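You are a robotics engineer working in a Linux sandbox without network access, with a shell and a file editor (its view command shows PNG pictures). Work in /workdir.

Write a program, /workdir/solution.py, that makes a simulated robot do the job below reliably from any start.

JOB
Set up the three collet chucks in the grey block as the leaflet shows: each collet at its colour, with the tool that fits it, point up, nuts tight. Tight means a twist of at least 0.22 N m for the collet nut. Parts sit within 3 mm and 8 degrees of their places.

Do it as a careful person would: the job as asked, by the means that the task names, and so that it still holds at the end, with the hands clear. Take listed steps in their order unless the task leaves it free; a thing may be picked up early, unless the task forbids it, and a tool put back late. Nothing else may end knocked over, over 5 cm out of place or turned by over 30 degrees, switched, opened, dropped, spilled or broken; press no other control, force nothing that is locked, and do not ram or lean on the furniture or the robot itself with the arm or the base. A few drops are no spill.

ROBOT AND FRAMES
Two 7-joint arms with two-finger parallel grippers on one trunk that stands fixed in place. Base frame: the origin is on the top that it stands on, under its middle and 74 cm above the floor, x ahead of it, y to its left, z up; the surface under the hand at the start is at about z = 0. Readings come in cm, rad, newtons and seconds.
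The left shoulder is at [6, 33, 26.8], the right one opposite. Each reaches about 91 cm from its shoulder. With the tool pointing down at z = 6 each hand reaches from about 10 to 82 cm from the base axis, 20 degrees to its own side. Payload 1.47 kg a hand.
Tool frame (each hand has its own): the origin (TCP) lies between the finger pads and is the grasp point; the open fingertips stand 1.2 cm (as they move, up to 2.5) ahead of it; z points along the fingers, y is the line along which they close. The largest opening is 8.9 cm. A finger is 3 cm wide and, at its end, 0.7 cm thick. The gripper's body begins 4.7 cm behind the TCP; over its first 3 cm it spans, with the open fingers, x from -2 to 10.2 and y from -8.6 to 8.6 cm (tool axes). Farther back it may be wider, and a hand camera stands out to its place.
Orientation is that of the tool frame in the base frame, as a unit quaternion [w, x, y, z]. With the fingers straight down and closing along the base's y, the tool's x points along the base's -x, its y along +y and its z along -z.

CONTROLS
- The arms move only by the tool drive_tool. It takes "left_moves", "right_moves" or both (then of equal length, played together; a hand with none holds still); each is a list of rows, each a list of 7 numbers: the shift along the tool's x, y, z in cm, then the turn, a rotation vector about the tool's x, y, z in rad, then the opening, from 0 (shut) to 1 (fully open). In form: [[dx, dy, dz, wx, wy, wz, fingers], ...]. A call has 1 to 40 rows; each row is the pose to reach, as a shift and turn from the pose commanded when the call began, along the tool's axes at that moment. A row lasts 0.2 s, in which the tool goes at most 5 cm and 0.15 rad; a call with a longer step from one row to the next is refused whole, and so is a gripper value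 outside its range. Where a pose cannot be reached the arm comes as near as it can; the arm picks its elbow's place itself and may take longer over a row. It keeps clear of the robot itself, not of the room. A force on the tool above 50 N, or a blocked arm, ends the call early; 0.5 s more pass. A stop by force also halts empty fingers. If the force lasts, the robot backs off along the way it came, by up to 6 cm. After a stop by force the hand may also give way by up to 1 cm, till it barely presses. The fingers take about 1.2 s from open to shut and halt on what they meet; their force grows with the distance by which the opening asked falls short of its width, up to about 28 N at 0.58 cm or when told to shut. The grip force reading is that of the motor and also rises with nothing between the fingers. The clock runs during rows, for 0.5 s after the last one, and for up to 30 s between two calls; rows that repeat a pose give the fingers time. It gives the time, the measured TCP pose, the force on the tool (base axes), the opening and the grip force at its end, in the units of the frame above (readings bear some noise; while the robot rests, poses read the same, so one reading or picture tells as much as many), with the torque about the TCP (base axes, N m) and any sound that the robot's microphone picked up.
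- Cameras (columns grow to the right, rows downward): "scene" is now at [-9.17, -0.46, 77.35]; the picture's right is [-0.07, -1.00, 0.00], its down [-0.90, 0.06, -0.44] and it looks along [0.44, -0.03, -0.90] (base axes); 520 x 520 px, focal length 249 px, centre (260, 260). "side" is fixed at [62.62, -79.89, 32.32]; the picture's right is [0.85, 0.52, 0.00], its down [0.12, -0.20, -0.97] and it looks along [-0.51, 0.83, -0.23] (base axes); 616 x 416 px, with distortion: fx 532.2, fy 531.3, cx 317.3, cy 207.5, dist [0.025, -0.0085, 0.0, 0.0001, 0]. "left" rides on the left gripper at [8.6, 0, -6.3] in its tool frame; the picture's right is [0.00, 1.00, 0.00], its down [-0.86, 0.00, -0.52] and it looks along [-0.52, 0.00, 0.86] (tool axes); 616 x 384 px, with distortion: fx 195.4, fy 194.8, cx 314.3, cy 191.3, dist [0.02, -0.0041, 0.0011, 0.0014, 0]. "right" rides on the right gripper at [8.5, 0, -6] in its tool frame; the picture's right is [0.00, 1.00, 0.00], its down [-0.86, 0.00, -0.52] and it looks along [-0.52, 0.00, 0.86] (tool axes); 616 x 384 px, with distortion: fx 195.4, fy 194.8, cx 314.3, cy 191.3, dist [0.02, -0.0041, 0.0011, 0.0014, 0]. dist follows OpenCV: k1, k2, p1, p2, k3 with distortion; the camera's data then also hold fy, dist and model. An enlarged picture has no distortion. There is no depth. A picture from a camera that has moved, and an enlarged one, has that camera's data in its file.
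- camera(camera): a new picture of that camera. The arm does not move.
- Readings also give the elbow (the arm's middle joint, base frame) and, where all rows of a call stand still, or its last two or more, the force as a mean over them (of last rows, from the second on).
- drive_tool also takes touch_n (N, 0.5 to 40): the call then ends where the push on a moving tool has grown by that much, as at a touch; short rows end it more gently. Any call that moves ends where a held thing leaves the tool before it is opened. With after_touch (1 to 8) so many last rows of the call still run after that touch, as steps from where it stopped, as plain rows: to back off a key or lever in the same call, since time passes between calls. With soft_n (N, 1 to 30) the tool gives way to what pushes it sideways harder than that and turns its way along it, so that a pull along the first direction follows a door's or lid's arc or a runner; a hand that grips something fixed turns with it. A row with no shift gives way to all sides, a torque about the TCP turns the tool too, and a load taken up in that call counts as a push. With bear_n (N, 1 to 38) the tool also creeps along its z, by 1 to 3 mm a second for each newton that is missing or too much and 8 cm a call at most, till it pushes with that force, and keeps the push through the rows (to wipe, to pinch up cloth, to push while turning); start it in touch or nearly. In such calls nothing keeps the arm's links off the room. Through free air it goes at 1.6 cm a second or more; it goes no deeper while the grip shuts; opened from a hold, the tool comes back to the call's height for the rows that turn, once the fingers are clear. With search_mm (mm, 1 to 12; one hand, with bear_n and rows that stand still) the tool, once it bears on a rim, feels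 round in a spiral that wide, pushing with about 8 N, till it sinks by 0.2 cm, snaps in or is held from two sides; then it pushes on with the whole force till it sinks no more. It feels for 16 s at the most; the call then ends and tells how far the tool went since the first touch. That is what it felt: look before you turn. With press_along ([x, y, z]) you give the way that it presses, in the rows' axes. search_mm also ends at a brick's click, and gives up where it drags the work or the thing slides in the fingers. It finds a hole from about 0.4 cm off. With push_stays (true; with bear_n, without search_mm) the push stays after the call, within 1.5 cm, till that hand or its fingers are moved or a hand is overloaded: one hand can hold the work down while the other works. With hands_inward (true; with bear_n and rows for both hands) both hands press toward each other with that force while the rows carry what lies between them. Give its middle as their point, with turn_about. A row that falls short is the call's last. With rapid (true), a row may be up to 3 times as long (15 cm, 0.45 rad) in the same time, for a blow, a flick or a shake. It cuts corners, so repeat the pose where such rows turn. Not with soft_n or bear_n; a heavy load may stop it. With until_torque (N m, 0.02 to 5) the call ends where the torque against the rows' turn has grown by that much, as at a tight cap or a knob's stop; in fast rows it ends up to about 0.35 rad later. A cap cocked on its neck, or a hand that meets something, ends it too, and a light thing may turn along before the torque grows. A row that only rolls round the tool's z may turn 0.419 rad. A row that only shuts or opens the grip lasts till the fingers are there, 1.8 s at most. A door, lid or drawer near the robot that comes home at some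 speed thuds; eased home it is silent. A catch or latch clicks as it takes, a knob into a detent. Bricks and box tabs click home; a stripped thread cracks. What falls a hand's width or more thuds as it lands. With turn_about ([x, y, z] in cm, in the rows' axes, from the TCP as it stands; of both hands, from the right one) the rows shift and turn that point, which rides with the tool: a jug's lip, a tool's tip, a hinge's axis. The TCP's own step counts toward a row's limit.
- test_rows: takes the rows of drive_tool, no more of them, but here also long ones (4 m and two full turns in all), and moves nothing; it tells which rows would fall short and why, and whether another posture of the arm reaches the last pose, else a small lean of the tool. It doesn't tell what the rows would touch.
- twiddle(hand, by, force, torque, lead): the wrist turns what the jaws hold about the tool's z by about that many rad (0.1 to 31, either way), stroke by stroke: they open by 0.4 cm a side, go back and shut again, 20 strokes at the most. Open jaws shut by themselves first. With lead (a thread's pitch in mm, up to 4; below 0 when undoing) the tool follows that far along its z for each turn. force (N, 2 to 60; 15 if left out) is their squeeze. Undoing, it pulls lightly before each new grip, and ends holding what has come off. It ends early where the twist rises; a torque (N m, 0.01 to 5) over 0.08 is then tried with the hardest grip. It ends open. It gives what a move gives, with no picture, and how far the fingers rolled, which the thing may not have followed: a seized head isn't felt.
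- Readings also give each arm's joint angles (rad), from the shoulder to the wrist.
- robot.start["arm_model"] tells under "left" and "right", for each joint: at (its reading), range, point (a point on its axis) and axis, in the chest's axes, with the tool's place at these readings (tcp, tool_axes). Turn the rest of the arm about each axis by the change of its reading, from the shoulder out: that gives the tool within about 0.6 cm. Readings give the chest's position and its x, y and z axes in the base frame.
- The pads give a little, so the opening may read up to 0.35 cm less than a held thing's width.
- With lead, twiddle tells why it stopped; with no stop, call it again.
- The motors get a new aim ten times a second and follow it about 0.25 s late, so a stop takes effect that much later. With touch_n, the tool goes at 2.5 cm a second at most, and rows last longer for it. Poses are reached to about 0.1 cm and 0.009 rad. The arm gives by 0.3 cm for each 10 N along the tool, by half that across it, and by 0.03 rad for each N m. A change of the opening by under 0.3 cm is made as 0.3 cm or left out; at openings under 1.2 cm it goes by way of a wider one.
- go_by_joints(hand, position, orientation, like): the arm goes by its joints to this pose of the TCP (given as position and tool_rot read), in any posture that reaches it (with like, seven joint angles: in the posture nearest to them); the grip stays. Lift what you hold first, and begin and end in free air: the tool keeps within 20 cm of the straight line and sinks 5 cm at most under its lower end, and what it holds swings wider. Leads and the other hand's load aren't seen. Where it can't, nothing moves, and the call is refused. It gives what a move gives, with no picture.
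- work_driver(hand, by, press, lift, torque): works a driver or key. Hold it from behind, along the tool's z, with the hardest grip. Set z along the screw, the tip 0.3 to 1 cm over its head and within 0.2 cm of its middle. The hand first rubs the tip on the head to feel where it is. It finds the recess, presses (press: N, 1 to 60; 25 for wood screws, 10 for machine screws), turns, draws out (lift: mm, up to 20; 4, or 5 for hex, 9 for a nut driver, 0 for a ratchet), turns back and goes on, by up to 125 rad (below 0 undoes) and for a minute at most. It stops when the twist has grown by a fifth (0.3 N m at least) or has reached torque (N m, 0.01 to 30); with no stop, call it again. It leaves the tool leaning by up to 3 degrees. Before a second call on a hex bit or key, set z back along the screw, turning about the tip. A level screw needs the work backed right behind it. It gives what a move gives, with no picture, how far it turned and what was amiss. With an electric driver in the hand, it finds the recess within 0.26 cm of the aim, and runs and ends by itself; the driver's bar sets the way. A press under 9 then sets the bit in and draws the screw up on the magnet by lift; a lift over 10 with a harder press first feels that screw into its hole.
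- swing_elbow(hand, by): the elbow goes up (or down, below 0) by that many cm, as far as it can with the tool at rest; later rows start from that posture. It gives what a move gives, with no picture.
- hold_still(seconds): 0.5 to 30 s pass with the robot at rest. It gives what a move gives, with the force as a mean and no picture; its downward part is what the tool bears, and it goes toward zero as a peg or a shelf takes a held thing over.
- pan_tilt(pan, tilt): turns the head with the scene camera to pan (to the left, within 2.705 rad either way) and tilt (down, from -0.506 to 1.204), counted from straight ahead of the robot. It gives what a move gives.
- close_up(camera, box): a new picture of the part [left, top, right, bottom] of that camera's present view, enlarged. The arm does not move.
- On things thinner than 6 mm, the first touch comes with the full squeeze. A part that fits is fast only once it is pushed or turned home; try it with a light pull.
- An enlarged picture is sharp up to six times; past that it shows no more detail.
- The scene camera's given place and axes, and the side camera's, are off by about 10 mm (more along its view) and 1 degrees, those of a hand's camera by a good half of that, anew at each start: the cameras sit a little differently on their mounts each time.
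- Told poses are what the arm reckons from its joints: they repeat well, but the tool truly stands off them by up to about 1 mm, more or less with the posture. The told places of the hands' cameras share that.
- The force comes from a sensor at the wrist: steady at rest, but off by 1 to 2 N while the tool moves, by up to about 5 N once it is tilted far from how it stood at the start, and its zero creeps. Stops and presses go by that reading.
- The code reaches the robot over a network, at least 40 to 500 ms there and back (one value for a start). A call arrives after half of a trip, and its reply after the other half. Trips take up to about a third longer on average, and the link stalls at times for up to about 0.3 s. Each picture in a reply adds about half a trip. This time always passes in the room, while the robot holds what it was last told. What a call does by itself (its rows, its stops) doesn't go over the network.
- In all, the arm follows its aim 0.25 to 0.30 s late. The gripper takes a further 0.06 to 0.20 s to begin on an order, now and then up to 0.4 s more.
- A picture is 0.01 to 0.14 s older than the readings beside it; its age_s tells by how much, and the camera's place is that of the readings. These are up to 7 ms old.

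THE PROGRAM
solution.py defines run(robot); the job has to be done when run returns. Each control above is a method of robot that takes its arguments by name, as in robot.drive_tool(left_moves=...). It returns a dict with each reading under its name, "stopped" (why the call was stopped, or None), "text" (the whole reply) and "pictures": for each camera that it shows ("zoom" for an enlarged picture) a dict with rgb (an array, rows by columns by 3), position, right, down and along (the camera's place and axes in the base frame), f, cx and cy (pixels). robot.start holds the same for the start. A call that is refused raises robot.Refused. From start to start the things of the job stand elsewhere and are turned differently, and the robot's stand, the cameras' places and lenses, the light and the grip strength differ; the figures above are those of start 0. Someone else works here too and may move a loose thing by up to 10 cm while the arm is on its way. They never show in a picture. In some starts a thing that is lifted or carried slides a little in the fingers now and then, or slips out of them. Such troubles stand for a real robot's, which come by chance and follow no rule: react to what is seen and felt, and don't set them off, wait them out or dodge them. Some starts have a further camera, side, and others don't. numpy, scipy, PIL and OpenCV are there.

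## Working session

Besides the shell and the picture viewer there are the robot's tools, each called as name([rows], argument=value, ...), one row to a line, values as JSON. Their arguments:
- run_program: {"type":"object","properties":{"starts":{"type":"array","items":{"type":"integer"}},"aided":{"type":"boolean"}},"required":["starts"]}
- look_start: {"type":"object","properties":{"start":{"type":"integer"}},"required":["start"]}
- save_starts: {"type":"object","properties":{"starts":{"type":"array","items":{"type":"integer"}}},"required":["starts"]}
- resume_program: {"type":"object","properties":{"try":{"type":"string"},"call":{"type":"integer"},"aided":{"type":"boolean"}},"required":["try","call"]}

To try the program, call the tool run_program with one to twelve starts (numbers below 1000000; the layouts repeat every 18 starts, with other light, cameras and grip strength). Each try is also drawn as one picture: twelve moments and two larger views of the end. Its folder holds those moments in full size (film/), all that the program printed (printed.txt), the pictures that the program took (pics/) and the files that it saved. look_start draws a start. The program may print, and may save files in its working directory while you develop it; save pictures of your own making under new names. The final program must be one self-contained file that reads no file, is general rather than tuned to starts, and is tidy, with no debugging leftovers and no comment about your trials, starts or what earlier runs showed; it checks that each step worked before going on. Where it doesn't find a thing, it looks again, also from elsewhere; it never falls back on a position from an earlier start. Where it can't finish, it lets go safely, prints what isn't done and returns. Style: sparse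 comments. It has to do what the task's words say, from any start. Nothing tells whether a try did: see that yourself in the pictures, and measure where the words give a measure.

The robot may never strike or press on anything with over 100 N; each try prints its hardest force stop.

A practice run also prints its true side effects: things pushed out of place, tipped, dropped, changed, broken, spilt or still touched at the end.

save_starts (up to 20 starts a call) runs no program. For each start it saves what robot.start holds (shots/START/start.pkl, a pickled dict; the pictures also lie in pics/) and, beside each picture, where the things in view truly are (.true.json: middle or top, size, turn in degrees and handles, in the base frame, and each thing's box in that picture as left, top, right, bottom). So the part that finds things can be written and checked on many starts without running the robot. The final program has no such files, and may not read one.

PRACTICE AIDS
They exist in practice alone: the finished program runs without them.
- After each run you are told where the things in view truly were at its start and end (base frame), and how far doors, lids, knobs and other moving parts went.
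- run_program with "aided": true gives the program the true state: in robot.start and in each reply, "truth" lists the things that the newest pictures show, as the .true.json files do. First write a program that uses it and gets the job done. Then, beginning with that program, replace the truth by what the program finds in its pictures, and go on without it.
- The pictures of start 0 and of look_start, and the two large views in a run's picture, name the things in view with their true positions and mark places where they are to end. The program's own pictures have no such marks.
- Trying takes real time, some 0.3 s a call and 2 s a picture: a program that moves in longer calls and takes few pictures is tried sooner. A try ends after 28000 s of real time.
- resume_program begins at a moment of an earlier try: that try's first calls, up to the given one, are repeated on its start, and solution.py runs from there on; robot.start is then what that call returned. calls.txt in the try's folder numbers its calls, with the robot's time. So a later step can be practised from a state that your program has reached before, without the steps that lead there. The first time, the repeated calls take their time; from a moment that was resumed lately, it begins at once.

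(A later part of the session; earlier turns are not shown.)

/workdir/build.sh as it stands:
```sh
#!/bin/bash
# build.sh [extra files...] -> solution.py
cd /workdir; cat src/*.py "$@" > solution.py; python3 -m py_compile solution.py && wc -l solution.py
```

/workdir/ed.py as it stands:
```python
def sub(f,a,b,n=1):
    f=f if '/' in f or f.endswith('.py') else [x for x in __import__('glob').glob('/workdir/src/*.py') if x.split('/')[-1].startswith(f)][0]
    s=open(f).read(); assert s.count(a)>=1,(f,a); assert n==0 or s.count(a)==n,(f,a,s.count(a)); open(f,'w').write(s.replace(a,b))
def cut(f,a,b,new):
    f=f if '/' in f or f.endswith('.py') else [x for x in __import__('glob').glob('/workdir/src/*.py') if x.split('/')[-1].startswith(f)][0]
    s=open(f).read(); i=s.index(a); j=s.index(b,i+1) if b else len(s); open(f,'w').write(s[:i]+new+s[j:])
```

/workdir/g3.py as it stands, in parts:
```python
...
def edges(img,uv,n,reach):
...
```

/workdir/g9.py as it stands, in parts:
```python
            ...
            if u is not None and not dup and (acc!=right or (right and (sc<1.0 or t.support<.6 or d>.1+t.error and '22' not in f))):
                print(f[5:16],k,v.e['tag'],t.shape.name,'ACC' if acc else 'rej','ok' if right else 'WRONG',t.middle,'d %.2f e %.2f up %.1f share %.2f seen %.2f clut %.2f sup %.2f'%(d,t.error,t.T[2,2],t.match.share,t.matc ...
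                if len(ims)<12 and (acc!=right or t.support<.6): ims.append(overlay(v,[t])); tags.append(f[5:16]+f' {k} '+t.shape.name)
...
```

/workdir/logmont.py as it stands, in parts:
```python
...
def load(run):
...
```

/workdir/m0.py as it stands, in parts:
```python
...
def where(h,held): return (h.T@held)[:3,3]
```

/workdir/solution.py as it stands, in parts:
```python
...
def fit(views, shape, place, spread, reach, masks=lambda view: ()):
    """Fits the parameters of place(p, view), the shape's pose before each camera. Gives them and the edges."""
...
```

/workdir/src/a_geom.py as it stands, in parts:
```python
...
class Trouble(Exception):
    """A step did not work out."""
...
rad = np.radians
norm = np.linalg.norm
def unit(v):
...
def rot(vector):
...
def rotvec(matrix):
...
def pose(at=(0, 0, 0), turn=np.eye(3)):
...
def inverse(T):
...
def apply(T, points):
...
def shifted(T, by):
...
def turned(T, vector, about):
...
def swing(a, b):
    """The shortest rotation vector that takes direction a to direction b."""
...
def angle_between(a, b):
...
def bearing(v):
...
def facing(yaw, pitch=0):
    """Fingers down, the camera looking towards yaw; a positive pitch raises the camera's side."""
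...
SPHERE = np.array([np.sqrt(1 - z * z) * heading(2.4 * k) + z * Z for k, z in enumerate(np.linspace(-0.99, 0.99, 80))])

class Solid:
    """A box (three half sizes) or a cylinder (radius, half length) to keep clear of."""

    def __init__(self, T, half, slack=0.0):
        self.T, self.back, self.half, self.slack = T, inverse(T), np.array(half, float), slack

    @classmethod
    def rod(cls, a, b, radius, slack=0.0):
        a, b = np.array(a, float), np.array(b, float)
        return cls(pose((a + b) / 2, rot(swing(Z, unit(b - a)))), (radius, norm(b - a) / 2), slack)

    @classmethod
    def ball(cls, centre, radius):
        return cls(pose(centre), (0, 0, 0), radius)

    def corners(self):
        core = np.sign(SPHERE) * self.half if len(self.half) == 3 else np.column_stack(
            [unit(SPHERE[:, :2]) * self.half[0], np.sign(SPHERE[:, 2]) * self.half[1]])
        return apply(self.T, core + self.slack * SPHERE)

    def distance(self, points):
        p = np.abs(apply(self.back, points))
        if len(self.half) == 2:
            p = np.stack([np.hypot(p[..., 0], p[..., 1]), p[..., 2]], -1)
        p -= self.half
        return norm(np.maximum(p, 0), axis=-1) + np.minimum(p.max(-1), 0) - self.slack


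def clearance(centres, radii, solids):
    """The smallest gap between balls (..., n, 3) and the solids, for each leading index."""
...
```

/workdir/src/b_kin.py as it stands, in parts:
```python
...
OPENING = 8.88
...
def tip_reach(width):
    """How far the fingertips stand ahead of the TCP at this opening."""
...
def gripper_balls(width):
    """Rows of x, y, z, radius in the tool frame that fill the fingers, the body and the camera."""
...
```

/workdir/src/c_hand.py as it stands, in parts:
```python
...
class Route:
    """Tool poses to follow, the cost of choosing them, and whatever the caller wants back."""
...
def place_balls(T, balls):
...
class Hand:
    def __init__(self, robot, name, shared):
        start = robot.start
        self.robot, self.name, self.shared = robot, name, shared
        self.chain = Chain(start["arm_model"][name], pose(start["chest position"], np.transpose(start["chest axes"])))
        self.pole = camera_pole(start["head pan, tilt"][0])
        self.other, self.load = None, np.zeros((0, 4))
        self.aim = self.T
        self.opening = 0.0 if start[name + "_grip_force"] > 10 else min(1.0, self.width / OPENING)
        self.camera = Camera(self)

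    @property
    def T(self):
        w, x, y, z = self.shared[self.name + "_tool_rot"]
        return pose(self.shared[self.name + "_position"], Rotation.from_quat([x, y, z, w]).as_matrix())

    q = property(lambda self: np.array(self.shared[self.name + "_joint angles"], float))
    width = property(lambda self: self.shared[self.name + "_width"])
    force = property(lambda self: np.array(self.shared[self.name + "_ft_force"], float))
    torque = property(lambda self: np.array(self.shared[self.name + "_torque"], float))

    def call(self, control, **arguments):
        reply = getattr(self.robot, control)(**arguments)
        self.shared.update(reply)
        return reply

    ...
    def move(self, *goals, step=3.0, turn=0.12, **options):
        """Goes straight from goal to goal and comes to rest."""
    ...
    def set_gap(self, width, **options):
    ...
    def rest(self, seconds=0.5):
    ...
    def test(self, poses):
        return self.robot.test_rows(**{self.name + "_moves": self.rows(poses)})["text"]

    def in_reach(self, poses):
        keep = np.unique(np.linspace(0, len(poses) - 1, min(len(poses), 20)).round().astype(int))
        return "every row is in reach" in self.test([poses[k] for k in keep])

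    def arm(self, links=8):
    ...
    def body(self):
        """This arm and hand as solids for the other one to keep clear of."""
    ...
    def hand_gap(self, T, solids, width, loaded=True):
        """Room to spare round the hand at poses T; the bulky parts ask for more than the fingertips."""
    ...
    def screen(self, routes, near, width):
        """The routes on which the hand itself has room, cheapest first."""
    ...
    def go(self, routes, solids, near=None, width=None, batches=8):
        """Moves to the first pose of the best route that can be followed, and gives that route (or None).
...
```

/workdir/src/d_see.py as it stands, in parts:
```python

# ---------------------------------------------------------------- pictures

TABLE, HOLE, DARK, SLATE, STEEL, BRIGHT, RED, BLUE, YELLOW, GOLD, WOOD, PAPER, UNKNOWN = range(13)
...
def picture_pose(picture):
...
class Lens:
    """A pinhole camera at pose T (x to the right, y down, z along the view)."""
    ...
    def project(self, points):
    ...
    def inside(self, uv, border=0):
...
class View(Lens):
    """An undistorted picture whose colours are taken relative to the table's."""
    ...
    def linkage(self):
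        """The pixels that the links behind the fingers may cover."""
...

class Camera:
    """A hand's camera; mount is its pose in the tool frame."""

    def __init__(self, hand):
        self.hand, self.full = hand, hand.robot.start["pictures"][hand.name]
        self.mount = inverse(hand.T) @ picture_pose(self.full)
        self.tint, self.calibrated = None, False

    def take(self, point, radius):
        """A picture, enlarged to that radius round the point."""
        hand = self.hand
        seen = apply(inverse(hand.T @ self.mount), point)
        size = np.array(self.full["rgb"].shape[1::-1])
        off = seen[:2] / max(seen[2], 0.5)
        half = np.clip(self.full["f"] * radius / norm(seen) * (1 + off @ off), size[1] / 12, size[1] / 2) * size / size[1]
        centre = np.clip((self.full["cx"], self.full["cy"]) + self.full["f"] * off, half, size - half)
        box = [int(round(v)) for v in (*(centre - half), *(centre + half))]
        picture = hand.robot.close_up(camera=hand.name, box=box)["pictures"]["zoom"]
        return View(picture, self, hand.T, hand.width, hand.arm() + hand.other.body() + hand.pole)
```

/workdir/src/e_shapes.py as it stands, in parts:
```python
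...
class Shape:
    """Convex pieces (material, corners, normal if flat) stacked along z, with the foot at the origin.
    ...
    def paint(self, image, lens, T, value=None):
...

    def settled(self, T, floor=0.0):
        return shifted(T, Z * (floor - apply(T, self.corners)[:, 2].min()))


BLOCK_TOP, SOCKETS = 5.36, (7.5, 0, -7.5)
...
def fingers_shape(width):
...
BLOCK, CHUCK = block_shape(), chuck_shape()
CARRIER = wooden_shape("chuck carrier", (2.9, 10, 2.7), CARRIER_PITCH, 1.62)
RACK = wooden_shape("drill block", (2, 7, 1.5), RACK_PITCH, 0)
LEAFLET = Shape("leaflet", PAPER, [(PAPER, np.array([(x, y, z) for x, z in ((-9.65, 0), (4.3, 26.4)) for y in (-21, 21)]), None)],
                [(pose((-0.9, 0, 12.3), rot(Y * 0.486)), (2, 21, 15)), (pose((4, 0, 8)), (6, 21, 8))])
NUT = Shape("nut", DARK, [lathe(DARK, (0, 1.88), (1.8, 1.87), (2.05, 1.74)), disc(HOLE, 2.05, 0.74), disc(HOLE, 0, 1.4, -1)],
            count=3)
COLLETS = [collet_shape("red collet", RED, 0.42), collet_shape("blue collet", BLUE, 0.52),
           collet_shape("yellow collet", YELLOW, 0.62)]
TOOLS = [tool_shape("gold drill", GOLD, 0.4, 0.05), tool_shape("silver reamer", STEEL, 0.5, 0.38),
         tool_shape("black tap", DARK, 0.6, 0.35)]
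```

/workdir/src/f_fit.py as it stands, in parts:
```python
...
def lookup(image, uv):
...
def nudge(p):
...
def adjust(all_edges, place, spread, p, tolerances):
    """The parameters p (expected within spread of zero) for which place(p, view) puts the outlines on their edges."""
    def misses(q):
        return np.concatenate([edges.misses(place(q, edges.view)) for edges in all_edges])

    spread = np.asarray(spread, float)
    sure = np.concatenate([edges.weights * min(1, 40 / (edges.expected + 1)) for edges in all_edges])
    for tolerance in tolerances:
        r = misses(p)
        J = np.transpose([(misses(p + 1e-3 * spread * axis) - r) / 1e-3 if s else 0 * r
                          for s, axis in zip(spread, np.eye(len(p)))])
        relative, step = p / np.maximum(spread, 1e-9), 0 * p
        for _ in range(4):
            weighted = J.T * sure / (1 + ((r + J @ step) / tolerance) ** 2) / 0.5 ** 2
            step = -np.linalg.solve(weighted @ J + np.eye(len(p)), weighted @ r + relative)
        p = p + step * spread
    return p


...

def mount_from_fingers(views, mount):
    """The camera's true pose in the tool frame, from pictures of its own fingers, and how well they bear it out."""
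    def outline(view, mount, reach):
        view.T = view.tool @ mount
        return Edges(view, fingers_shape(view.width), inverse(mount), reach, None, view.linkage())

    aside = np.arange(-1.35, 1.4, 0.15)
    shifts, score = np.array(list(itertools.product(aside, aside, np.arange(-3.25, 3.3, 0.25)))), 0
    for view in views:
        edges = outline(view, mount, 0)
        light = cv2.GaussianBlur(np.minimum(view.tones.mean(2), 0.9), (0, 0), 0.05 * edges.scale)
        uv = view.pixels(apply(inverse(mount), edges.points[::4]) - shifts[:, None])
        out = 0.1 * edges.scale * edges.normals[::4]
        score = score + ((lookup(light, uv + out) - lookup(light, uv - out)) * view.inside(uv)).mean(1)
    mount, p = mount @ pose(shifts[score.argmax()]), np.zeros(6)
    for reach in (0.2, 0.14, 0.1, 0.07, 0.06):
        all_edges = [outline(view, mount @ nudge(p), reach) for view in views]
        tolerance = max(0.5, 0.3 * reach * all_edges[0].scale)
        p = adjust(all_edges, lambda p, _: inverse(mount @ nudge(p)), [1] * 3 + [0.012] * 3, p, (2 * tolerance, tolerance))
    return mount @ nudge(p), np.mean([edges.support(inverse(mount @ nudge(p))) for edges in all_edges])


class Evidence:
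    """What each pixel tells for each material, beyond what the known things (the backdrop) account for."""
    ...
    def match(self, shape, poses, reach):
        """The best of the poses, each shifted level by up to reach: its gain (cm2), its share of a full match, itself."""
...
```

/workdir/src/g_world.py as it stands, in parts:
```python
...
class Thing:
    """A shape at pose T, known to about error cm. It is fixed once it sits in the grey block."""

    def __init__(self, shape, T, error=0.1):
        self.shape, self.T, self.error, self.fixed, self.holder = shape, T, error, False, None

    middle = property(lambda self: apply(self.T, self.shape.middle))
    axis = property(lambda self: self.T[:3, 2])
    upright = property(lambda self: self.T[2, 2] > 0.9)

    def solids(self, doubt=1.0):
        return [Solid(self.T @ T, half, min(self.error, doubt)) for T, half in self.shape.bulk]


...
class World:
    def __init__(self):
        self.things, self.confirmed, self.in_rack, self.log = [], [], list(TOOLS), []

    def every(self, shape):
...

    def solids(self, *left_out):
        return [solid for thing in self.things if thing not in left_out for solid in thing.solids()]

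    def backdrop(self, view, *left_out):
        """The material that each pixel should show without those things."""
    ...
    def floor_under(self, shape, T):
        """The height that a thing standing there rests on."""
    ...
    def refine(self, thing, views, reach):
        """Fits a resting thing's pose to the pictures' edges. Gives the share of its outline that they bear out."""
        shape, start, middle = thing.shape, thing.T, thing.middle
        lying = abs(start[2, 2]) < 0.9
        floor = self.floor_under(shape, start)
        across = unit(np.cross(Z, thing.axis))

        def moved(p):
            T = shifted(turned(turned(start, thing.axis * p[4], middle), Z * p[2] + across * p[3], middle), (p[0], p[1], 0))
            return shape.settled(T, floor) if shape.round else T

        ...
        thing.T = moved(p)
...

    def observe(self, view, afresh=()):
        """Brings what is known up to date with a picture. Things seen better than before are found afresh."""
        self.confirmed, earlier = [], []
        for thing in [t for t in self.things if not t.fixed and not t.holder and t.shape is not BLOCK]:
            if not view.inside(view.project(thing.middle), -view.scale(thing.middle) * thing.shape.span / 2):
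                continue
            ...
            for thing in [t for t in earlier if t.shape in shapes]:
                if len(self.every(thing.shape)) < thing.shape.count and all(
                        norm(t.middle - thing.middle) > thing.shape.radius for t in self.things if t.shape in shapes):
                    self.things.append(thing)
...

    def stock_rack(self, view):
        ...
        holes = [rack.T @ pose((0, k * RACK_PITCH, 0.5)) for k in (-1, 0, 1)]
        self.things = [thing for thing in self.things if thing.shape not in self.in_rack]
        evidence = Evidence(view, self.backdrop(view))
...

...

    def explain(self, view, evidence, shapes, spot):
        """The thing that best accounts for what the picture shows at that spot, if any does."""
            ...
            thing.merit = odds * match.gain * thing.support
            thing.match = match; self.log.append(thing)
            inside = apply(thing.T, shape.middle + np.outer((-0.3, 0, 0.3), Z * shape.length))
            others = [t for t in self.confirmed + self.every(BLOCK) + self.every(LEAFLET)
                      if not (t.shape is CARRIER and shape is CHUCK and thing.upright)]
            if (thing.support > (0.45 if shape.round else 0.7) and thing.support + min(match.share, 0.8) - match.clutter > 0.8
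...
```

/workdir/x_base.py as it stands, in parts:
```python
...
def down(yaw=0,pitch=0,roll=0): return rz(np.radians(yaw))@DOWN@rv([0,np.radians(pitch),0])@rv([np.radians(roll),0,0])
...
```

```bash
cd /workdir
python3 - <<'E'
from ed import *
cut('d_','class Camera:',None,'''class Camera:
    """A hand's camera; mount is its pose in the tool frame."""

    def __init__(self, hand):
        self.hand, self.full = hand, hand.robot.start["pictures"][hand.name]
        self.mount = inverse(hand.T) @ picture_pose(self.full)
        self.tint, self.calibrated = None, False

    def take(self, points):
        """A picture, enlarged so that it just holds the points."""
        hand, full = self.hand, self.full
        size = np.array(full["rgb"].shape[1::-1])
        uv = np.clip(Lens(hand.T @ self.mount, full["f"], (full["cx"], full["cy"]), size).project(points), 0, size)
        half = size * np.clip(((np.ptp(uv, axis=0) + 14) / size).max() / 2, 1 / 12, 1 / 2)
        centre = np.clip((uv.min(0) + uv.max(0)) / 2, half, size - half)
        box = [int(round(v)) for v in (*(centre - half), *(centre + half))]
        picture = hand.robot.close_up(camera=hand.name, box=box)["pictures"]["zoom"]
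        return View(picture, self, hand.T, hand.width, hand.arm() + hand.other.body() + hand.pole)

    def calibrate(self, table_point):
        self.take(around(table_point, 22))
        views = []
        for width in (1.5, 5, OPENING):
            self.hand.set_gap(width)
            self.hand.rest()
            views.append(self.take(apply(self.hand.T, 1.2 * fingers_shape(width).corners + SPHERE[::4, None] * 0.6).reshape(-1, 3)))
            views[-1].width = width
        mount, support = mount_from_fingers(views, self.mount)
        if support > 0.7:
            self.mount, self.calibrated = mount, True
''')
sub('a_','''class Solid:''','''def around(point, radius):
    return point + radius * SPHERE


class Solid:''')
sub('f_','''def mount_from_fingers''','''def fit_pose(view, shape, starts, frame, spread, reach, masks, enough=2.0):
    """The best fit from any of the starts, and its support.

    spread tells how far the shape may shift along and turn about the frame's axes, and spin about its own."""
    best = 0.0, starts[0]
    for start in starts:
        def moved(p):
            return frame @ nudge(p) @ inverse(frame) @ start @ pose(turn=rot(Z * p[6]))

        p, (edges,) = fit([view], shape, lambda p, _: inverse(view.T) @ moved(p), spread, reach, lambda _: masks)
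        support = edges.support(inverse(view.T) @ moved(p))
        if support > best[0] + 0.02:
            best = support, moved(p)
        if support > enough:
            break
    return best[::-1]


def mount_from_fingers''')
sub('e_','''    def settled(self, T, floor=0.0):''','''    def above(self, level):
        """The pieces, cut off below that level."""
        return [(material, np.column_stack([corners[:, :2], np.maximum(corners[:, 2], level)]), normal)
                for material, corners, normal in self.pieces if corners[:, 2].max() > level + 0.1]

    def balls(self):
        """Rows of x, y, z, radius that cover a round shape."""
        return np.array([(0, 0, T[2, 3] + z, radius + 0.2) for T, (radius, half) in self.bulk
                         for z in np.linspace(-half, half, 2 * int(np.ceil(half / radius)) + 1)[1::2]])

    def settled(self, T, floor=0.0):''')
# world
sub('g_','''    """A shape at pose T, known to about error cm. It is fixed once it sits in the grey block."""

    def __init__(self, shape, T, error=0.1):
        self.shape, self.T, self.error, self.fixed, self.holder = shape, T, error, False, None
''','''    """A shape at pose T, known to about error cm. It rests on the table unless it has a holder."""

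    def __init__(self, shape, T, error=0.1, holder=None):
        self.shape, self.T, self.error, self.holder = shape, T, error, holder
''')
sub('g_','''        self.things, self.confirmed, self.in_rack, self.log = [], [], list(TOOLS), []
''','''        self.things, self.confirmed, self.in_rack = [], [], list(TOOLS)
        self.due = {shape: shape.count for shape in [BLOCK, LEAFLET, CARRIER, RACK, CHUCK, NUT] + COLLETS + TOOLS}
''')
sub('g_','''    def solids(self, *left_out):''','''    def missing(self, shape):
        return len(self.every(shape)) < self.due[shape]

    def nearest(self, shape, point):
        return min(self.every(shape), key=lambda thing: norm(thing.middle - point), default=None)

    def solids(self, *left_out):''')
sub('g_','floor = self.floor_under(shape, start)\n','floor = start[2, 3] if thing.holder else self.floor_under(shape, start)\n')
sub('g_','if not t.fixed and not t.holder and t.shape is not BLOCK]','if not t.holder and t.shape is not BLOCK]')
sub('g_','''                if len(self.every(thing.shape)) < thing.shape.count and all(
                        norm(t.middle - thing.middle) > thing.shape.radius for t in self.things if t.shape in shapes):''','''                if self.missing(thing.shape) and all(norm(t.middle - thing.middle) > thing.shape.radius
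                                                     for t in self.things if t.shape in shapes):''')
cut('g_','        self.things = [thing for thing in self.things if thing.shape not in self.in_rack]','    def explain','''        earlier = [thing for thing in self.things if thing.shape in self.in_rack]
        self.things = [thing for thing in self.things if thing not in earlier]
        evidence = Evidence(view, self.backdrop(view))
        gains = [[evidence.match(shape, [T], 0.2).gain + 0.3 * any(t.shape is shape and norm(t.T[:3, 3] - T[:3, 3]) < 2 for t in earlier)
                  for T in holes] for shape in self.in_rack]
        order = max(itertools.permutations(range(3), len(gains)), key=lambda o: sum(g[k] for g, k in zip(gains, o)))
        self.things += [Thing(shape, holes[k], rack.error, rack) for shape, k in zip(self.in_rack, order)]

    def discover(self, view, shapes):
        """Adds the things of these shapes (with one key material) that the picture shows and that were not expected."""
        missing = [s for s in shapes if self.missing(s) and s not in self.in_rack]
        shapes = [s for s in shapes if s in missing or self.due[s] and s not in TOOLS + [BLOCK, LEAFLET]]
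        if not shapes:
            return
        evidence = Evidence(view, self.backdrop(view))
        for spot in evidence.spots(shapes[0], 4 + 3 * len(shapes), 0.07 if missing else 0.3):
            thing = self.explain(view, evidence, shapes, spot)
            if thing:
                if not self.missing(thing.shape):
                    stale = [t for t in self.every(thing.shape) if t not in self.confirmed and not t.holder]
                    if not stale or thing.support < 0.7:
                        continue
                    self.things.remove(min(stale, key=lambda t: norm(t.middle - thing.middle)))
                self.things.append(thing)
                self.confirmed.append(thing)
                evidence = Evidence(view, self.backdrop(view))

''')
sub('g_','            thing.match = match; self.log.append(thing)\n','')
sub('g_','''others = [t for t in self.confirmed + self.every(BLOCK) + self.every(LEAFLET)
                      if not (t.shape is CARRIER and shape is CHUCK and thing.upright)]''','''others = [t for t in self.things if (t in self.confirmed or t.holder or t.shape in (BLOCK, LEAFLET))
                      and not (t.shape is CARRIER and shape is CHUCK and thing.upright)]''')
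E
cat > src/h_job.py <<'E'


# ---------------------------------------------------------------- planning looks and grips

AIRSPACE = 10.0  # hands travel above this, since loose things may have been moved
PLAY = 1.6  # how much wider than a part the fingers open
GRID = np.stack(np.meshgrid(np.arange(0, 65, 4), np.arange(-68, 69, 4), [0], indexing="ij"), -1)[:, :, 0].astype(float)

# seat and entry: heights of the part's foot when it is home and when it begins to go in; low: where the fingers end
Part = namedtuple("Part", "shape seat entry low width")
NUT_TIGHT = 9.57


class Socket:
    """One place in the grey block, with the parts that go there in their order."""

    def __init__(self, k):
        self.name, self.y = ("red", "blue", "yellow")[k], SOCKETS[k]
        self.parts = [Part(CHUCK, 0.62, BLOCK_TOP, 6.9, 3.05), Part(COLLETS[k], 7.85, 10.22, 2.2, 1.95),
                      Part(TOOLS[k], 6.6, 11.25, 5.5, 2 * TOOLS[k].radius), Part(NUT, 10.06, 15.4, 0.5, 3.7)]
        self.filled, self.tight, self.stack = 0, False, None

    part = property(lambda self: self.parts[self.filled])

    def shape(self):
        """What shows of the parts that are in."""
        chuck, collet, tool, nut = self.parts
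        shown = [(part.shape, part.seat, part.entry) for part in self.parts[:self.filled]]
        if self.filled == 4:
            foot = NUT_TIGHT if self.tight else nut.seat
            shown = [shown[0], (NUT, foot, 0), (tool.shape, tool.seat, foot + NUT.length)]
        return Shape("stack", DARK, [(material, corners + foot * Z, normal) for shape, foot, level in shown
                                     for material, corners, normal in shape.above(level - foot)])


def look_routes(hand, point, distance, solids, slant):
    """Poses from which the hand's camera sees the point, best at that slant (degrees) from the vertical."""
    routes = []
    for yaw, (pitch, off), stretch in itertools.product(
            range(0, 360, 30), ((15, 15), (30, 30), (0, 12), (0, 30), (30, 12), (45, 25), (45, 10), (-15, 30)), (1, 1.25, 1.6)):
        R = facing(rad(yaw), rad(pitch))
        eye = point - stretch * distance * R @ (-np.sin(rad(off)), 0, np.cos(rad(off)))
        cost = abs(abs(off - pitch) - slant) / 15 + abs(pitch) / 90 + 3 * (stretch - 1)
        routes.append(Route(cost, pose(eye - R @ hand.camera.mount[:3, 3], R), tag=eye))
    sights = np.array([np.linspace(route.tag, point, 12)[:-2] for route in routes])
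    hidden = clearance(sights, 0.8, solids + hand.chain.column + hand.other.body() + hand.pole) < 0
    return [Route(route.cost + 3 * bad, *route.poses, tag=route.tag) for route, bad in zip(routes, hidden)]


def lowest_point(T, width):
    balls = gripper_balls(width)
    return (place_balls(T, balls)[..., 2] - balls[:, 3]).min(-1)


def lean(T):
    """The angle between the fingers and straight down."""
    return angle_between(T[:3, 2], -Z)


def grip_pose(R, foot, axis, low, width):
    """The tool pose, turned as R, whose fingers hold a part from low (along its axis) on."""
    seen = R.T @ axis
    pitch, side = np.arctan2(abs(seen[0]), -seen[2]), 1 if seen[0] >= 0 else -1
    inset = 1.5 * np.cos(pitch) * (1 - pitch / rad(55)) if pitch < rad(55) else 0
    corner = np.array([-1.5 * side, 0, tip_reach(width)])
    G = pose(foot + axis * low - R @ (corner + inset * np.array([side * np.cos(pitch), 0, np.sin(pitch)])), R)
    corners = [(x, y, tip_reach(width)) for x in (-1.5, 1.5) for y in (-width / 2 - PLAY, width / 2 + PLAY)]
    return shifted(G, Z * max(0, 0.15 - apply(G, corners)[:, 2].min()))


def grips(thing, part):
    """Tool poses that hold the thing, with their costs."""
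    foot, axis, low = thing.T[:3, 3], thing.axis, part.low
    lying, inverted = abs(axis[2]) < 0.7, axis[2] < -0.7
    if inverted:
        foot, axis, low = foot + axis * thing.shape.length, -axis, 0.6
    elif lying and thing.shape in COLLETS:
        low = 1.0
    found = []
    frame = rot(Z * bearing(axis)) @ rot(Y * angle_between(Z, axis)) if lying else np.eye(3)
    for yaw, pitch in itertools.product(range(0, 360, 15), (0, 15, -15, 30, -30, 40, -40, 50, -50, 60, -60)):
        G = grip_pose(frame @ facing(rad(yaw), rad(pitch)), foot, axis, low, part.width)
        if lean(G) < rad(62) and abs(G[2, 1]) < (0.3 if thing.shape is CHUCK else 0.05):
            tilts = np.degrees([lean(G), np.pi / 2 - lean(G) if inverted else rad(pitch)])
            found.append((np.abs(tilts).sum() / 90 + (tilts ** 2).sum() / 5000 + 3 * abs(G[2, 1]), G))
    return found


def descent(cost, G, width, rise=AIRSPACE + 1, tag=None):
    """The route that comes straight down from the airspace to G."""
    return Route(cost, shifted(G, Z * max(rise, AIRSPACE + 1.4 - lowest_point(G, width))), G, tag=tag)


# ---------------------------------------------------------------- the job

class Lost(Trouble):
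    """The part is no longer between the fingers."""


class Job:
    def __init__(self, robot):
        shared = dict(robot.start)
        left, right = self.hands = [Hand(robot, name, shared) for name in ("left", "right")]
        left.other, right.other = right, left
        self.world, self.sockets = World(), [Socket(k) for k in range(3)]
        self.hand, self.parked = right, []
        self.held, self.grip = None, None
        self.eyes = []

    def do(self):
        self.search(lambda: not any(self.world.missing(shape) for shape in self.world.due), np.array([28, -12, 0]), 45, 9)
        if not self.world.every(BLOCK):
            raise Trouble("the grey block was not found")
        for _ in range(4):
            for socket in self.sockets:
                self.fill(socket)
                if socket.filled == 4:
                    self.tighten(socket)

    def undone(self):
        return [f"{part.shape.name} at {socket.name}" for socket in self.sockets for part in socket.parts[socket.filled:]
                ] + [f"tightening at {socket.name}" for socket in self.sockets if not socket.tight]

    # -- getting about

    def obstacles(self, *left_out):
        unseen = [Solid(pose((68, 0, 13)), (22, 90, 14))] if self.world.missing(LEAFLET) else []
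        return self.world.solids(self.held, *left_out) + unseen

    def airspace(self):
        return self.obstacles() + [Solid(pose((35, 0, 0)), (45, 90, AIRSPACE))]

    def hands_for(self, *points):
        """The hands that reach the first point, the best for all the points first."""
        def radii(hand):
            return norm((np.array(points) - hand.chain.base)[:, :2], axis=1)

        def cost(hand):
            return (np.maximum(0, 20 - radii(hand)) + np.maximum(0, radii(hand) - 52)).sum() + 4 * (hand is not self.hand)

        return sorted([hand for hand in self.hands if radii(hand)[0] < 76], key=cost)

    def park(self, hand):
        side = np.sign(hand.chain.base[1])
        routes = [Route(0.05 * (x - 8), pose((x, side * 68, 32), facing(rad(yaw)))) for x in (8, 20) for yaw in (0, 180, 90, -90)]
        if hand not in self.parked and hand.go(routes, self.airspace()):
            self.parked.append(hand)

    def use(self, hand):
        self.park(hand.other)
        self.hand, self.parked = hand, [h for h in self.parked if h is not hand]

    def feel(self, *goals, step=0.45, touch=4.0):
        """Moves the hand until it touches something. Tells whether it got all the way."""
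        self.hand.move(*goals, step=step, turn=0.05, touch_n=touch)
        self.check_hold()
        return self.hand.arrived

    def rise(self, by=0.0):
        """Takes the hand straight up into the airspace."""
        hand = self.hand
        bottom = min([lowest_point(hand.aim, hand.width), *(apply(hand.aim, hand.load[:, :3])[:, 2] - hand.load[:, 3])])
        by = max(by, AIRSPACE + 1 - bottom)
        if by > 0.1:
            hand.move(shifted(hand.aim, Z * min(by, 1.5)), step=0.5) if by > 1.5 and self.held else None
            hand.move(shifted(hand.aim, Z * (by - 1.5 * (by > 1.5 and self.held is not None))), step=1.5)
        self.check_hold()

    # -- looking

    def look(self, point, distance, radius, slant=0):
        for hand in self.hands_for(point):
            self.use(hand)
            routes = [Route(route.cost + 1.5 * sum(norm(route.tag - eye) < 0.3 * distance for eye in self.eyes), *route.poses)
                      for route in look_routes(hand, point, distance, self.world.solids(), slant)]
            if hand.go(routes, self.airspace(), width=OPENING):
                if not hand.camera.calibrated:
                    hand.camera.calibrate(point)
                if hand.opening < 1:
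                    hand.set_gap(OPENING)
                view = hand.camera.take(around(point, radius))
                self.eyes.append(view.T[:3, 3])
                return view
        return None

    def search(self, done, near, spread, looks):
        """Looks over the table, most closely round near, until done() holds."""
        self.eyes = []
        unseen = np.exp(-0.5 * (norm((GRID - near)[..., :2], axis=-1) / spread) ** 2) + 0.01
        for k in range(looks):
            if done():
                break
            heaps = cv2.GaussianBlur(unseen, (0, 0), 3, borderType=cv2.BORDER_CONSTANT)
            point = GRID[np.unravel_index(heaps.argmax(), heaps.shape)]
            view = self.look(point, 42 if spread > 20 else 36, 22 if spread > 20 else 17, 20 * (k % 3 == 2 and k > 2))
            unseen *= np.where(norm(GRID - point, axis=-1) < 14, 0.6, 1)
            if view:
                self.world.observe(view)
                clear = cv2.erode(1 - view.blocked.astype(np.uint8), np.ones((25, 25)))
                uv = view.project(GRID + 2 * Z)
                plain = view.inside(uv, 20) & (lookup(clear, uv) > 0) & (norm((GRID - view.T[:3, 3])[..., :2], axis=-1) < 36)
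                unseen *= np.where(plain, 0.06, 1)
        return done()

    def seat_pose(self, socket, z):
        base = socket.stack.T if socket.stack else self.world.every(BLOCK)[0].T @ pose((0, socket.y, 0))
        return shifted(base, Z * z)

    def locate(self, socket, view):
        """Fits what the socket's next part goes into."""
        target = socket.stack or self.world.every(BLOCK)[0]
        spread = (0.3, 0.3, 0, 0, 0, 0.02, 0)
        T, support = fit_pose(view, target.shape, [target.T], self.seat_pose(socket, 0), spread, 0.45, self.world.masks(view, target))
        if support > 0.45:
            target.T, target.error = T, 0.1

    # -- holding

    def check_hold(self):
        if self.held:
            self.held.T = self.hand.T @ self.grip
            if self.hand.width < 0.6 * 2 * self.held.shape.radius * (0.66 if self.held.shape is CHUCK else 1):
                raise Lost(f"the {self.held.shape.name} slipped out of the fingers")

    def set_grip(self, grip):
        self.grip, self.held.T = grip, self.hand.T @ grip
        self.hand.load = self.held.shape.balls()
        self.hand.load[:, :3] = apply(grip, self.hand.load[:, :3])

    def measure_grip(self, view):
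        """Finds how the held part sits between the fingers."""
        hand, thing = self.hand, self.held
        near_half = Shape("fingers", DARK, [(m, np.maximum(c, (0, -99, -99)), n) for m, c, n in fingers_shape(hand.width).pieces], [None])
        hidden = cv2.dilate(near_half.paint(view.linkage().astype(np.uint8), view, hand.T, 1), np.ones((7, 7))) > 0
        masks = self.world.backdrop(view, thing), hidden
        pivot = hand.T @ pose((0, 0, tip_reach(hand.width) - 1))
        starts = [turned(shifted(hand.T @ self.grip, -Z * slide), pivot[:3, 1] * tilt, pivot[:3, 3])
                  for tilt in (0, 0.2, -0.2) for slide in (0, 0.4, 0.9, -0.5)]
        spread = 0.3, 0.05, 0.3, 0.01, 0.05, 0.01, 0.05 * (thing.shape is CHUCK)
        T, support = fit_pose(view, thing.shape, starts, pivot, spread, 0.3, masks, enough=0.6)
        if support > 0.4:
            self.set_grip(inverse(hand.T) @ T)
        return support

    def let_go(self, width):
        self.held.T, self.held.holder = self.hand.T @ self.grip, None
        self.held, self.hand.load = None, np.zeros((0, 4))
        self.hand.set_gap(width + PLAY)

    def pick(self, socket):
        """Takes up the socket's next part."""
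        part, world = socket.part, self.world
        shape, seat = part.shape, self.seat_pose(socket, part.seat)[:3, 3]
        if not world.every(shape) and not self.search(lambda: world.every(shape), self.last_seen.get(shape, seat), 14, 12):
            raise Trouble(f"the {shape.name} was not found")
        thing = min(world.every(shape), key=lambda t: norm(t.middle - seat) / 10 + 3 * t.upright * (shape is CHUCK) * (t.holder is None))
        self.last_seen[shape] = thing.middle
        gap = part.width + PLAY
        for hand in self.hands_for(thing.middle, seat):
            self.use(hand)
            hand.set_gap(gap)
            route = hand.go(self.grip_routes(thing, socket), self.airspace(), self.obstacles(thing))
            if route:
                break
        else:
            raise Trouble(f"the {shape.name} is out of reach")

        planned = thing.T
        if not isinstance(thing.holder, Socket):
            world.observe(hand.camera.take(around(thing.middle, 10)))
            thing = world.nearest(shape, thing.middle)
        G = self.regripped(route.poses[-1], planned, thing)
        top = apply(thing.T, shape.corners)[:, 2].max()
        above = max(0, top + 2 - lowest_point(G, gap))
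        if not self.feel(shifted(G, Z * (route.poses[0][2, 3] - G[2, 3])), shifted(G, Z * above)):
            raise Trouble(f"something is in the way to the {shape.name}")
        planned, view = thing.T, hand.camera.take(around(thing.middle, shape.span + 1))
        if world.refine(thing, [view], 0.35) < 0.4:
            world.things.remove(thing)
            raise Trouble(f"the {shape.name} is not where it was")
        G = self.regripped(G, planned, thing)
        if not self.feel(shifted(G, Z * above), G, step=0.35, touch=3):
            raise Trouble(f"the fingers met something at the {shape.name}")

        hand.set_gap(0)
        if not -0.4 < hand.width - part.width < 0.25:
            hand.set_gap(gap + 1)
            thing.error = 2
            raise Trouble(f"the fingers did not close on the {shape.name}")
        grip = inverse(hand.T) @ thing.T
        grip[1, 3] = 0
        self.held, thing.holder = thing, hand
        self.set_grip(turned(grip, swing(grip[:3, 2], unit(grip[:3, 2] * (1, 0, 1))), grip[:3, 3]))
        world.in_rack = [tool for tool in world.in_rack if tool is not shape]
        self.rise()

    def grip_routes(self, thing, socket):
        gap = socket.part.width + PLAY
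        routes = self.hand.screen([descent(cost, G, gap) for cost, G in grips(thing, socket.part)], self.obstacles(thing), gap)
        onward = [Route(r.cost, *r.poses, tag=route) for route in routes if thing.shape is CHUCK
                  for r in self.seat_routes(socket, inverse(route.poses[-1]) @ thing.T)]
        fits = self.hand.screen(onward, self.obstacles(socket.stack, thing), gap)
        return [Route(route.cost + min([r.cost for r in fits if r.tag is route], default=2), *route.poses) for route in routes]

    def regripped(self, G, planned, thing):
        """The grip G, planned for the thing at another pose, moved along with it."""
        if thing:
            middle = apply(planned, thing.shape.middle)
            turn = swing(planned[:3, 2], thing.axis)
            G = shifted(turned(G, turn, middle), thing.middle - middle)
            gap, others = self.hand.width, self.obstacles(thing)
            if norm(thing.middle - middle) < 1.5 and norm(turn) < 0.25 and self.hand.hand_gap(G, others, gap) > -0.1:
                return G
        raise Trouble("a part has been moved")

    # -- putting in

    def seat_routes(self, socket, grip, any_spin=False):
        part = socket.part
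        seat = self.seat_pose(socket, part.seat)
        spins = range(0, 360, 180 if part.shape is CHUCK and not any_spin else 15)
        rise = max(part.entry + 3.5, AIRSPACE + 1.3) - part.seat
        return [descent(0, seat @ pose(turn=rot(Z * rad(spin))) @ inverse(grip), part.width, rise, tag=rad(spin)) for spin in spins]

    def insert(self, socket):
        """Lowers the held part into its place and lets go of it."""
        hand, part = self.hand, socket.part
        for _ in range(5):
            near, room = self.obstacles(socket.stack), part.width + PLAY
            route = hand.go(self.seat_routes(socket, self.grip), self.airspace(), near, room)
            keyed = route is not None and part.shape is CHUCK
            route = route or hand.go(self.seat_routes(socket, self.grip, any_spin=True), self.airspace(), near, room)
            self.check_hold()
            if not route:
                raise Trouble(f"the {part.shape.name} cannot be brought to the {socket.name} place as it is held")
            mouth = self.seat_pose(socket, part.entry)[:3, 3]
            view = hand.camera.take(np.vstack([apply(self.held.T, part.shape.corners), around(mouth, 1.5),
                                               around(mouth * (1, 1, 0) + 7 * Z, 3.5)]))
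            self.measure_grip(view)
            self.locate(socket, view)
            G = self.seat_pose(socket, part.seat) @ pose(turn=rot(Z * route.tag)) @ inverse(self.grip)
            off = inverse(route.poses[-1]) @ G
            if norm(off[:3, 3]) < 1 and norm(rotvec(off[:3, :3])) < 0.1 and self.lower(socket, G, keyed):
                return self.let_go(part.width)
            self.rise(max(0, part.entry + 3 - self.held.T[2, 3]))
        raise Trouble(f"the {part.shape.name} does not go in at {socket.name}")

    def lower(self, socket, G, keyed):
        """Feels the held part down to its seat at G. Tells whether it is far enough in to be let go."""
        hand, part = self.hand, socket.part

        def short():
            return self.held.T[2, 3] - part.seat

        hand.move(shifted(G, Z * (hand.aim[2, 3] - G[2, 3])), step=0.5, turn=0.05)
        self.feel(shifted(G, -Z * 0.6), step=0.3)
        for angle in (3, -3, 6, -6, 10, -10, 0) if keyed else ():
            if not 0.45 < short() < 1.4:
                break
            lifted = shifted(hand.aim, Z * 1.0)
            again = turned(G, Z * rad(angle), self.seat_pose(socket, 0)[:3, 3])
            hand.move(lifted, shifted(again, Z * (lifted[2, 3] - G[2, 3])), step=0.5, turn=0.05)
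            self.feel(shifted(again, -Z * 0.6), step=0.25)
        return short() < (1.5 if part.shape in (CHUCK, NUT) else part.entry - part.seat - 0.9)

    def inspect(self, socket, view=None):
        """Looks at the socket's next part from where the hand is. Gives its pose if it stands there."""
        part = socket.part
        shape, seat = part.shape, self.seat_pose(socket, part.seat)
        view = self.hand.camera.take(np.vstack([around(seat[:3, 3] * (1, 1, 0) + z * Z, 3.2) for z in (6.5, part.seat + shape.length)]))
        self.locate(socket, view)
        seat = self.seat_pose(socket, part.seat)
        level = {CHUCK: 4.8, NUT: -1}.get(shape, shape.length - 1.2)
        top = Shape(shape.name, shape.key, shape.above(level))
        starts = [shifted(seat, Z * z) for z in ((0, 0.83) if shape is CHUCK else (0, 0.5, 1, 1.5, 2))]
        if shape is CHUCK:
            starts += [starts[1] @ pose(turn=rot(Z * rad(spin))) for spin in range(20, 180, 20)]
        masks = self.world.masks(view, self.world.nearest(shape, seat[:3, 3]))
        T, support = fit_pose(view, top, starts, seat, (0.04, 0.04, 0.3, 0, 0, 0, 0.1 * (shape is CHUCK)), 0.25, masks, enough=0.8)
        return T if support > 0.5 else None

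    def fill(self, socket):
        """Gets the socket's next part seated."""
        part, world = socket.part, self.world
        for _ in range(8):
            try:
                self.pick(socket)
                thing = self.held
                self.insert(socket)
                thing.holder = socket
                self.rise(part.shape.length - part.low + 3 if part.shape is not NUT else 8)
                T = self.inspect(socket)
                if T is None:
                    world.things.remove(thing)
                    self.last_seen[part.shape] = thing.middle
                    raise Trouble(f"the {part.shape.name} did not stay in its place")
                thing.T = T
                if T[2, 3] > part.seat + 0.25:
                    raise Trouble(f"the {part.shape.name} stands too high")
                world.things = [t for t in world.things if t not in (thing, socket.stack)]
                world.due[part.shape] -= 1
                seat = self.seat_pose(socket, 0)
                socket.filled += 1
                socket.stack = Thing(socket.shape(), seat, holder=socket)
                world.things.append(socket.stack)
                return
            except Trouble as trouble:
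                print(f"{socket.name}: {trouble}")
                self.recover(socket)
        raise Trouble(f"the {part.shape.name} could not be set in at {socket.name}")

    def recover(self, socket):
        """Gets the hand empty and into the airspace."""
        try:
            self.rise()
            if self.held:
                self.set_down(socket)
        except Lost:
            thing = self.held
            self.let_go(self.hand.width + 3)
            self.world.things.remove(thing)
            self.last_seen[thing.shape] = thing.middle
        self.rise()

    def set_down(self, socket):
        """Stands the held part on a free spot that both hands reach, or else lays it there."""
        hand, thing = self.hand, self.held
        spots = GRID.reshape(-1, 3)
        radii = np.array([norm(spots - h.chain.base, axis=1) for h in self.hands])
        room = clearance(spots[:, None] + Z, 0, self.obstacles() + hand.pole)
        cost = (np.maximum(0, 9 - room) + np.maximum(0, 25 - radii).sum(0) / 3 + np.maximum(0, radii - 52).sum(0) / 6
                + norm(spots - self.seat_pose(socket, 0)[:3, 3], axis=1) / 30)
        routes = [descent(cost[k] + extra, T, hand.width + PLAY)
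                  for k in np.argsort(cost)[:4] for extra, stance in ((0, np.eye(3)), (2, rot(Y * np.pi / 2)))
                  for yaw in range(0, 360, 30) for spin in range(0, 360, 30 if extra else 360)
                  for T in [thing.shape.settled(pose(spots[k], rot(Z * rad(yaw)) @ stance @ rot(Z * rad(spin)))) @ inverse(self.grip)]
                  if lean(T) < rad(65) and abs(T[2, 1]) < 0.3]
        route = hand.go(routes, self.airspace(), self.obstacles(), hand.width + PLAY)
        self.check_hold()
        self.feel(shifted(route.poses[-1], -Z * 0.8) if route else shifted(hand.aim, -Z * hand.aim[2, 3]), step=0.35, touch=3)
        self.let_go(hand.width)
        thing.error = 1

    def tighten(self, socket):
        """Runs the nut down and twists it tight."""
        nut = socket.parts[3]
        for _ in range(4):
            seat = self.seat_pose(socket, nut.seat)[:3, 3]
            routes = [descent(0, grip_pose(facing(rad(yaw)), seat, Z, nut.low, nut.width), nut.width, 7.5) for yaw in range(0, 360, 15)]
            for hand in self.hands_for(seat):
                self.use(hand)
                hand.set_gap(nut.width + PLAY)
                route = hand.go(routes, self.airspace(), self.obstacles(socket.stack))
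                if route:
                    break
            else:
                raise Trouble(f"the nut at {socket.name} is out of reach")
            self.locate(socket, hand.camera.take(np.vstack([around(seat + z * Z, 3) for z in (-3.5, 3)])))
            G = shifted(route.poses[-1], self.seat_pose(socket, nut.seat)[:3, 3] - seat)
            if self.feel(shifted(G, route.poses[0][:3, 3] - route.poses[1][:3, 3]), G):
                for _ in range(3):
                    reply = hand.call("twiddle", hand=hand.name, by=25, force=25, torque=0.35, lead=1.5)
                    hand.aim, hand.opening = hand.T, hand.width / OPENING
                    if reply["stopped"]:
                        break
                socket.tight = "torque asked for" in (reply["stopped"] or "")
            self.rise(7.5)
            if socket.tight:
                socket.stack.shape = socket.shape()
                return
        raise Trouble(f"the nut at {socket.name} could not be tightened")


def run(robot):
    job = Job(robot)
    try:
        job.do()
    except Trouble as trouble:
        print(f"Stopped: {trouble}.")
    for hand in job.hands:
        job.park(hand)
    print("Not done: " + ", ".join(job.undone()) + "." if job.undone() else "All three chucks are set up.")
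E
python3 - <<'E'
from ed import *
sub('h_','''        self.eyes = []

    def do''','''        self.eyes, self.last_seen = [], {}

    def do''')
sub('c_','''    def call(self, control, **arguments):''','''    def call(self, control, /, **arguments):''')
E
mv dev.py dev_old.py
cat > dev.py <<'E'


# ======== development harness
import pickle, time, sys, os, traceback
np.set_printoptions(precision=2,suppress=True,linewidth=170)
SHAPES={s.name:s for s in [BLOCK,LEAFLET,CARRIER,RACK,CHUCK,NUT]+COLLETS+TOOLS}
class Dev: calls=0; pics=0; job=None; t0=time.time(); robot=None
def say(*a): print(f'[{Dev.calls} p{Dev.pics-1} {time.time()-Dev.t0:.0f}s]',*a)
def dump(**e):
    with open('log.pkl','ab') as f: pickle.dump(e,f)
class Counted:
    def __init__(s,r): s.r=r; s.start=r.start; s.Refused=r.Refused
    def __getattr__(s,n):
        f=getattr(s.r,n)
        def g(**a):
            Dev.calls+=1
            try: r=f(**a)
            except s.Refused as e: say('REFUSED',n,{k:v for k,v in a.items() if 'moves' not in k and k!='like'},e); raise
            if n=='test_rows' and 'every row is in reach' not in r['text']: say('TEST',r['text'][:260].replace('\n',' '))
            if r.get('stopped') and 'as much as was asked' not in r['stopped']: say('STOPPED',n,r['stopped'][:200])
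            if n=='twiddle': say('twiddle',r[a['hand']+'_position'],r[a['hand']+'_joint angles'][6],r['text'].split('head pan')[-1][20:].replace('\n',' '))
            snd=[l for l in r.get('text','').split('\n') if 'sound' in l or 'heard' in l]
            if snd: say(snd)
            return r
        return g
def shp(s): return s.name if s.name in SHAPES and SHAPES[s.name] is s else (s.name,s.key,s.pieces)
_take=Camera.take
def take(self,points):
    v=_take(self,points); h=self.hand; v.n=Dev.pics; Dev.pics+=1
    dump(tag=f'{sys._getframe(1).f_code.co_name} {h.name}',png=cv2.imencode('.png',v.rgb.astype('u1'))[1],f=v.f,centre=v.centre,T=v.T,tool=v.tool,width=v.width,n=v.n,tint=self.tint,
         robot=[(s.T,s.half,s.slack) for s in h.arm()+h.other.body()+h.pole],state=state(Dev.job),calls=Dev.calls)
    return v
Camera.take=take
def wrapf(owner,name,report):
    f=getattr(owner,name) if owner else globals()[name]
    def g(*a,**k):
        r=f(*a,**k); report(r,*a,**k); return r
    setattr(owner,name,g) if owner else globals().__setitem__(name,g)
def fitrep(r,view,shape,starts,frame,*a,**k):
    T,s=r; D=inverse(frame)@T@inverse(starts[0])@frame
    say(' fit',shape.name,'sup %.2f'%s,'foot',T[:3,3],'d',(T[:3,3]-starts[0][:3,3])@frame[:3,:3],'deg',np.degrees(rotvec(D[:3,:3])).round(1)); dump(drawn=view.n,things=[(shp(shape),T)])
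wrapf(None,'fit_pose',fitrep)
def obsrep(r,w,view,*a,**k):
    say('observe eye',view.T[:3,3].round(),'missing',[s.name for s in w.due if w.missing(s)]); dump(drawn=view.n,things=[(shp(t.shape),t.T) for t in w.things])
wrapf(World,'observe',obsrep)
def refrep(r,w,thing,views,reach):
    if sys._getframe(2).f_code.co_name!='explain': say(' refine',thing.shape.name,'sup %.2f'%r,thing.T[:3,3],'spin %.1f'%np.degrees(bearing(thing.T[:,0]))); dump(drawn=views[0].n,things=[(shp(thing.shape),thing.T)])
wrapf(World,'refine',refrep)
wrapf(None,'mount_from_fingers',lambda r,*a:say('mount',r[0][:3,3],'%.2f'%r[1]))
def gorep(r,h,routes,*a,**k):
    c=sys._getframe(2).f_code.co_name
    if c!='park' or not r: say('go',c,h.name,'FAILED' if not r else f'{r.poses[-1][:3,3].round(1)} yaw {np.degrees(bearing(-r.poses[-1][:3,0])):.0f} pitch {np.degrees(np.arcsin(r.poses[-1][2,0])):.0f} cost {r.cost:.1f}')
wrapf(Hand,'go',gorep)
def feelrep(r,j,*a,**k):
    if not r or j.held: say(' feel',r,'tcp',j.hand.T[:3,3],'foot',j.held and j.held.T[:3,3],'F',j.hand.force,'w',j.hand.width)
wrapf(Job,'feel',feelrep)
import io
def state(job):
    class P(pickle.Pickler):
        def persistent_id(s,o):
            if isinstance(o,Hand): return 'hand',o.name
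            if isinstance(o,Shape) and SHAPES.get(o.name) is o: return 'shape',o.name
            if isinstance(o,type) and o.__name__ in('Thing','Shape','World','Socket','Part'): return 'class',o.__name__
        def reducer_override(s,o):
            if type(o) is Part: return Part,tuple(o)
            if type(o) in(Thing,Shape,World,Socket): return object.__new__,(type(o),),o.__dict__
            return NotImplemented
    b=io.BytesIO(); P(b).dump((job.__dict__,{h.name:(h.aim,h.opening,h.load,h.camera.mount,h.camera.tint,h.camera.calibrated) for h in job.hands})); return b.getvalue()
def restore(job,data):
    H={h.name:h for h in job.hands}
    class U(pickle.Unpickler):
        def persistent_load(s,p): return H[p[1]] if p[0]=='hand' else SHAPES[p[1]] if p[0]=='shape' else globals()[p[1]]
    d,hs=U(io.BytesIO(data)).load(); job.__dict__.update(d)
    for n,h in H.items(): h.aim,h.opening,h.load,h.camera.mount,h.camera.tint,h.camera.calibrated=hs[n]
def checkpoint(name):
    f=getattr(Job,name)
    def g(job,socket,*a,**k):
        say('=====',name,socket.name,socket.filled); dump(checkpoint=Dev.calls,state=state(job)); return f(job,socket,*a,**k)
    setattr(Job,name,g)
checkpoint('fill'); checkpoint('tighten')
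_init=Job.__init__
def init(job,robot):
    Dev.job=job; _init(job,robot)
    if RESUME:
        with open(RESUME[0],'rb') as f:
            while (e:=pickle.load(f)).get('checkpoint')!=RESUME[1]: pass
        restore(job,e['state']); Dev.calls=RESUME[1]
Job.__init__=init
RESUME=None
_run=run
def run(robot):
    for n in('left','right'):
        if n not in robot.start['pictures']: robot.start['pictures'][n]=robot.camera(camera=n)['pictures'][n]
    _run(Counted(robot)); say('end')
E
python3 - <<'E'
from ed import *
sub('h_','''        for _ in range(4):
            for socket in self.sockets:
                self.fill(socket)
                if socket.filled == 4:
                    self.tighten(socket)
''','''        for stage, socket in itertools.product(range(4), self.sockets):
            if socket.filled == stage:
                self.fill(socket)
            if stage == 3 and not socket.tight:
                self.tighten(socket)
''')
E
./build.sh dev.py
```

```text
1819 solution.py
```

```bash
cd /workdir; python3 - <<'E'
from ed import *
sub('dev.py',"            snd=[","            if r.get('truth'): Dev.truth=r['truth']\n            snd=[")
sub('dev.py',"class Dev: calls=0;","class Dev: truth=None; calls=0;")
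sub('dev.py',"state=state(Dev.job),calls=Dev.calls)","state=state(Dev.job),calls=Dev.calls,truth=Dev.truth)")
E
./build.sh dev.py
```

```text
1820 solution.py
```

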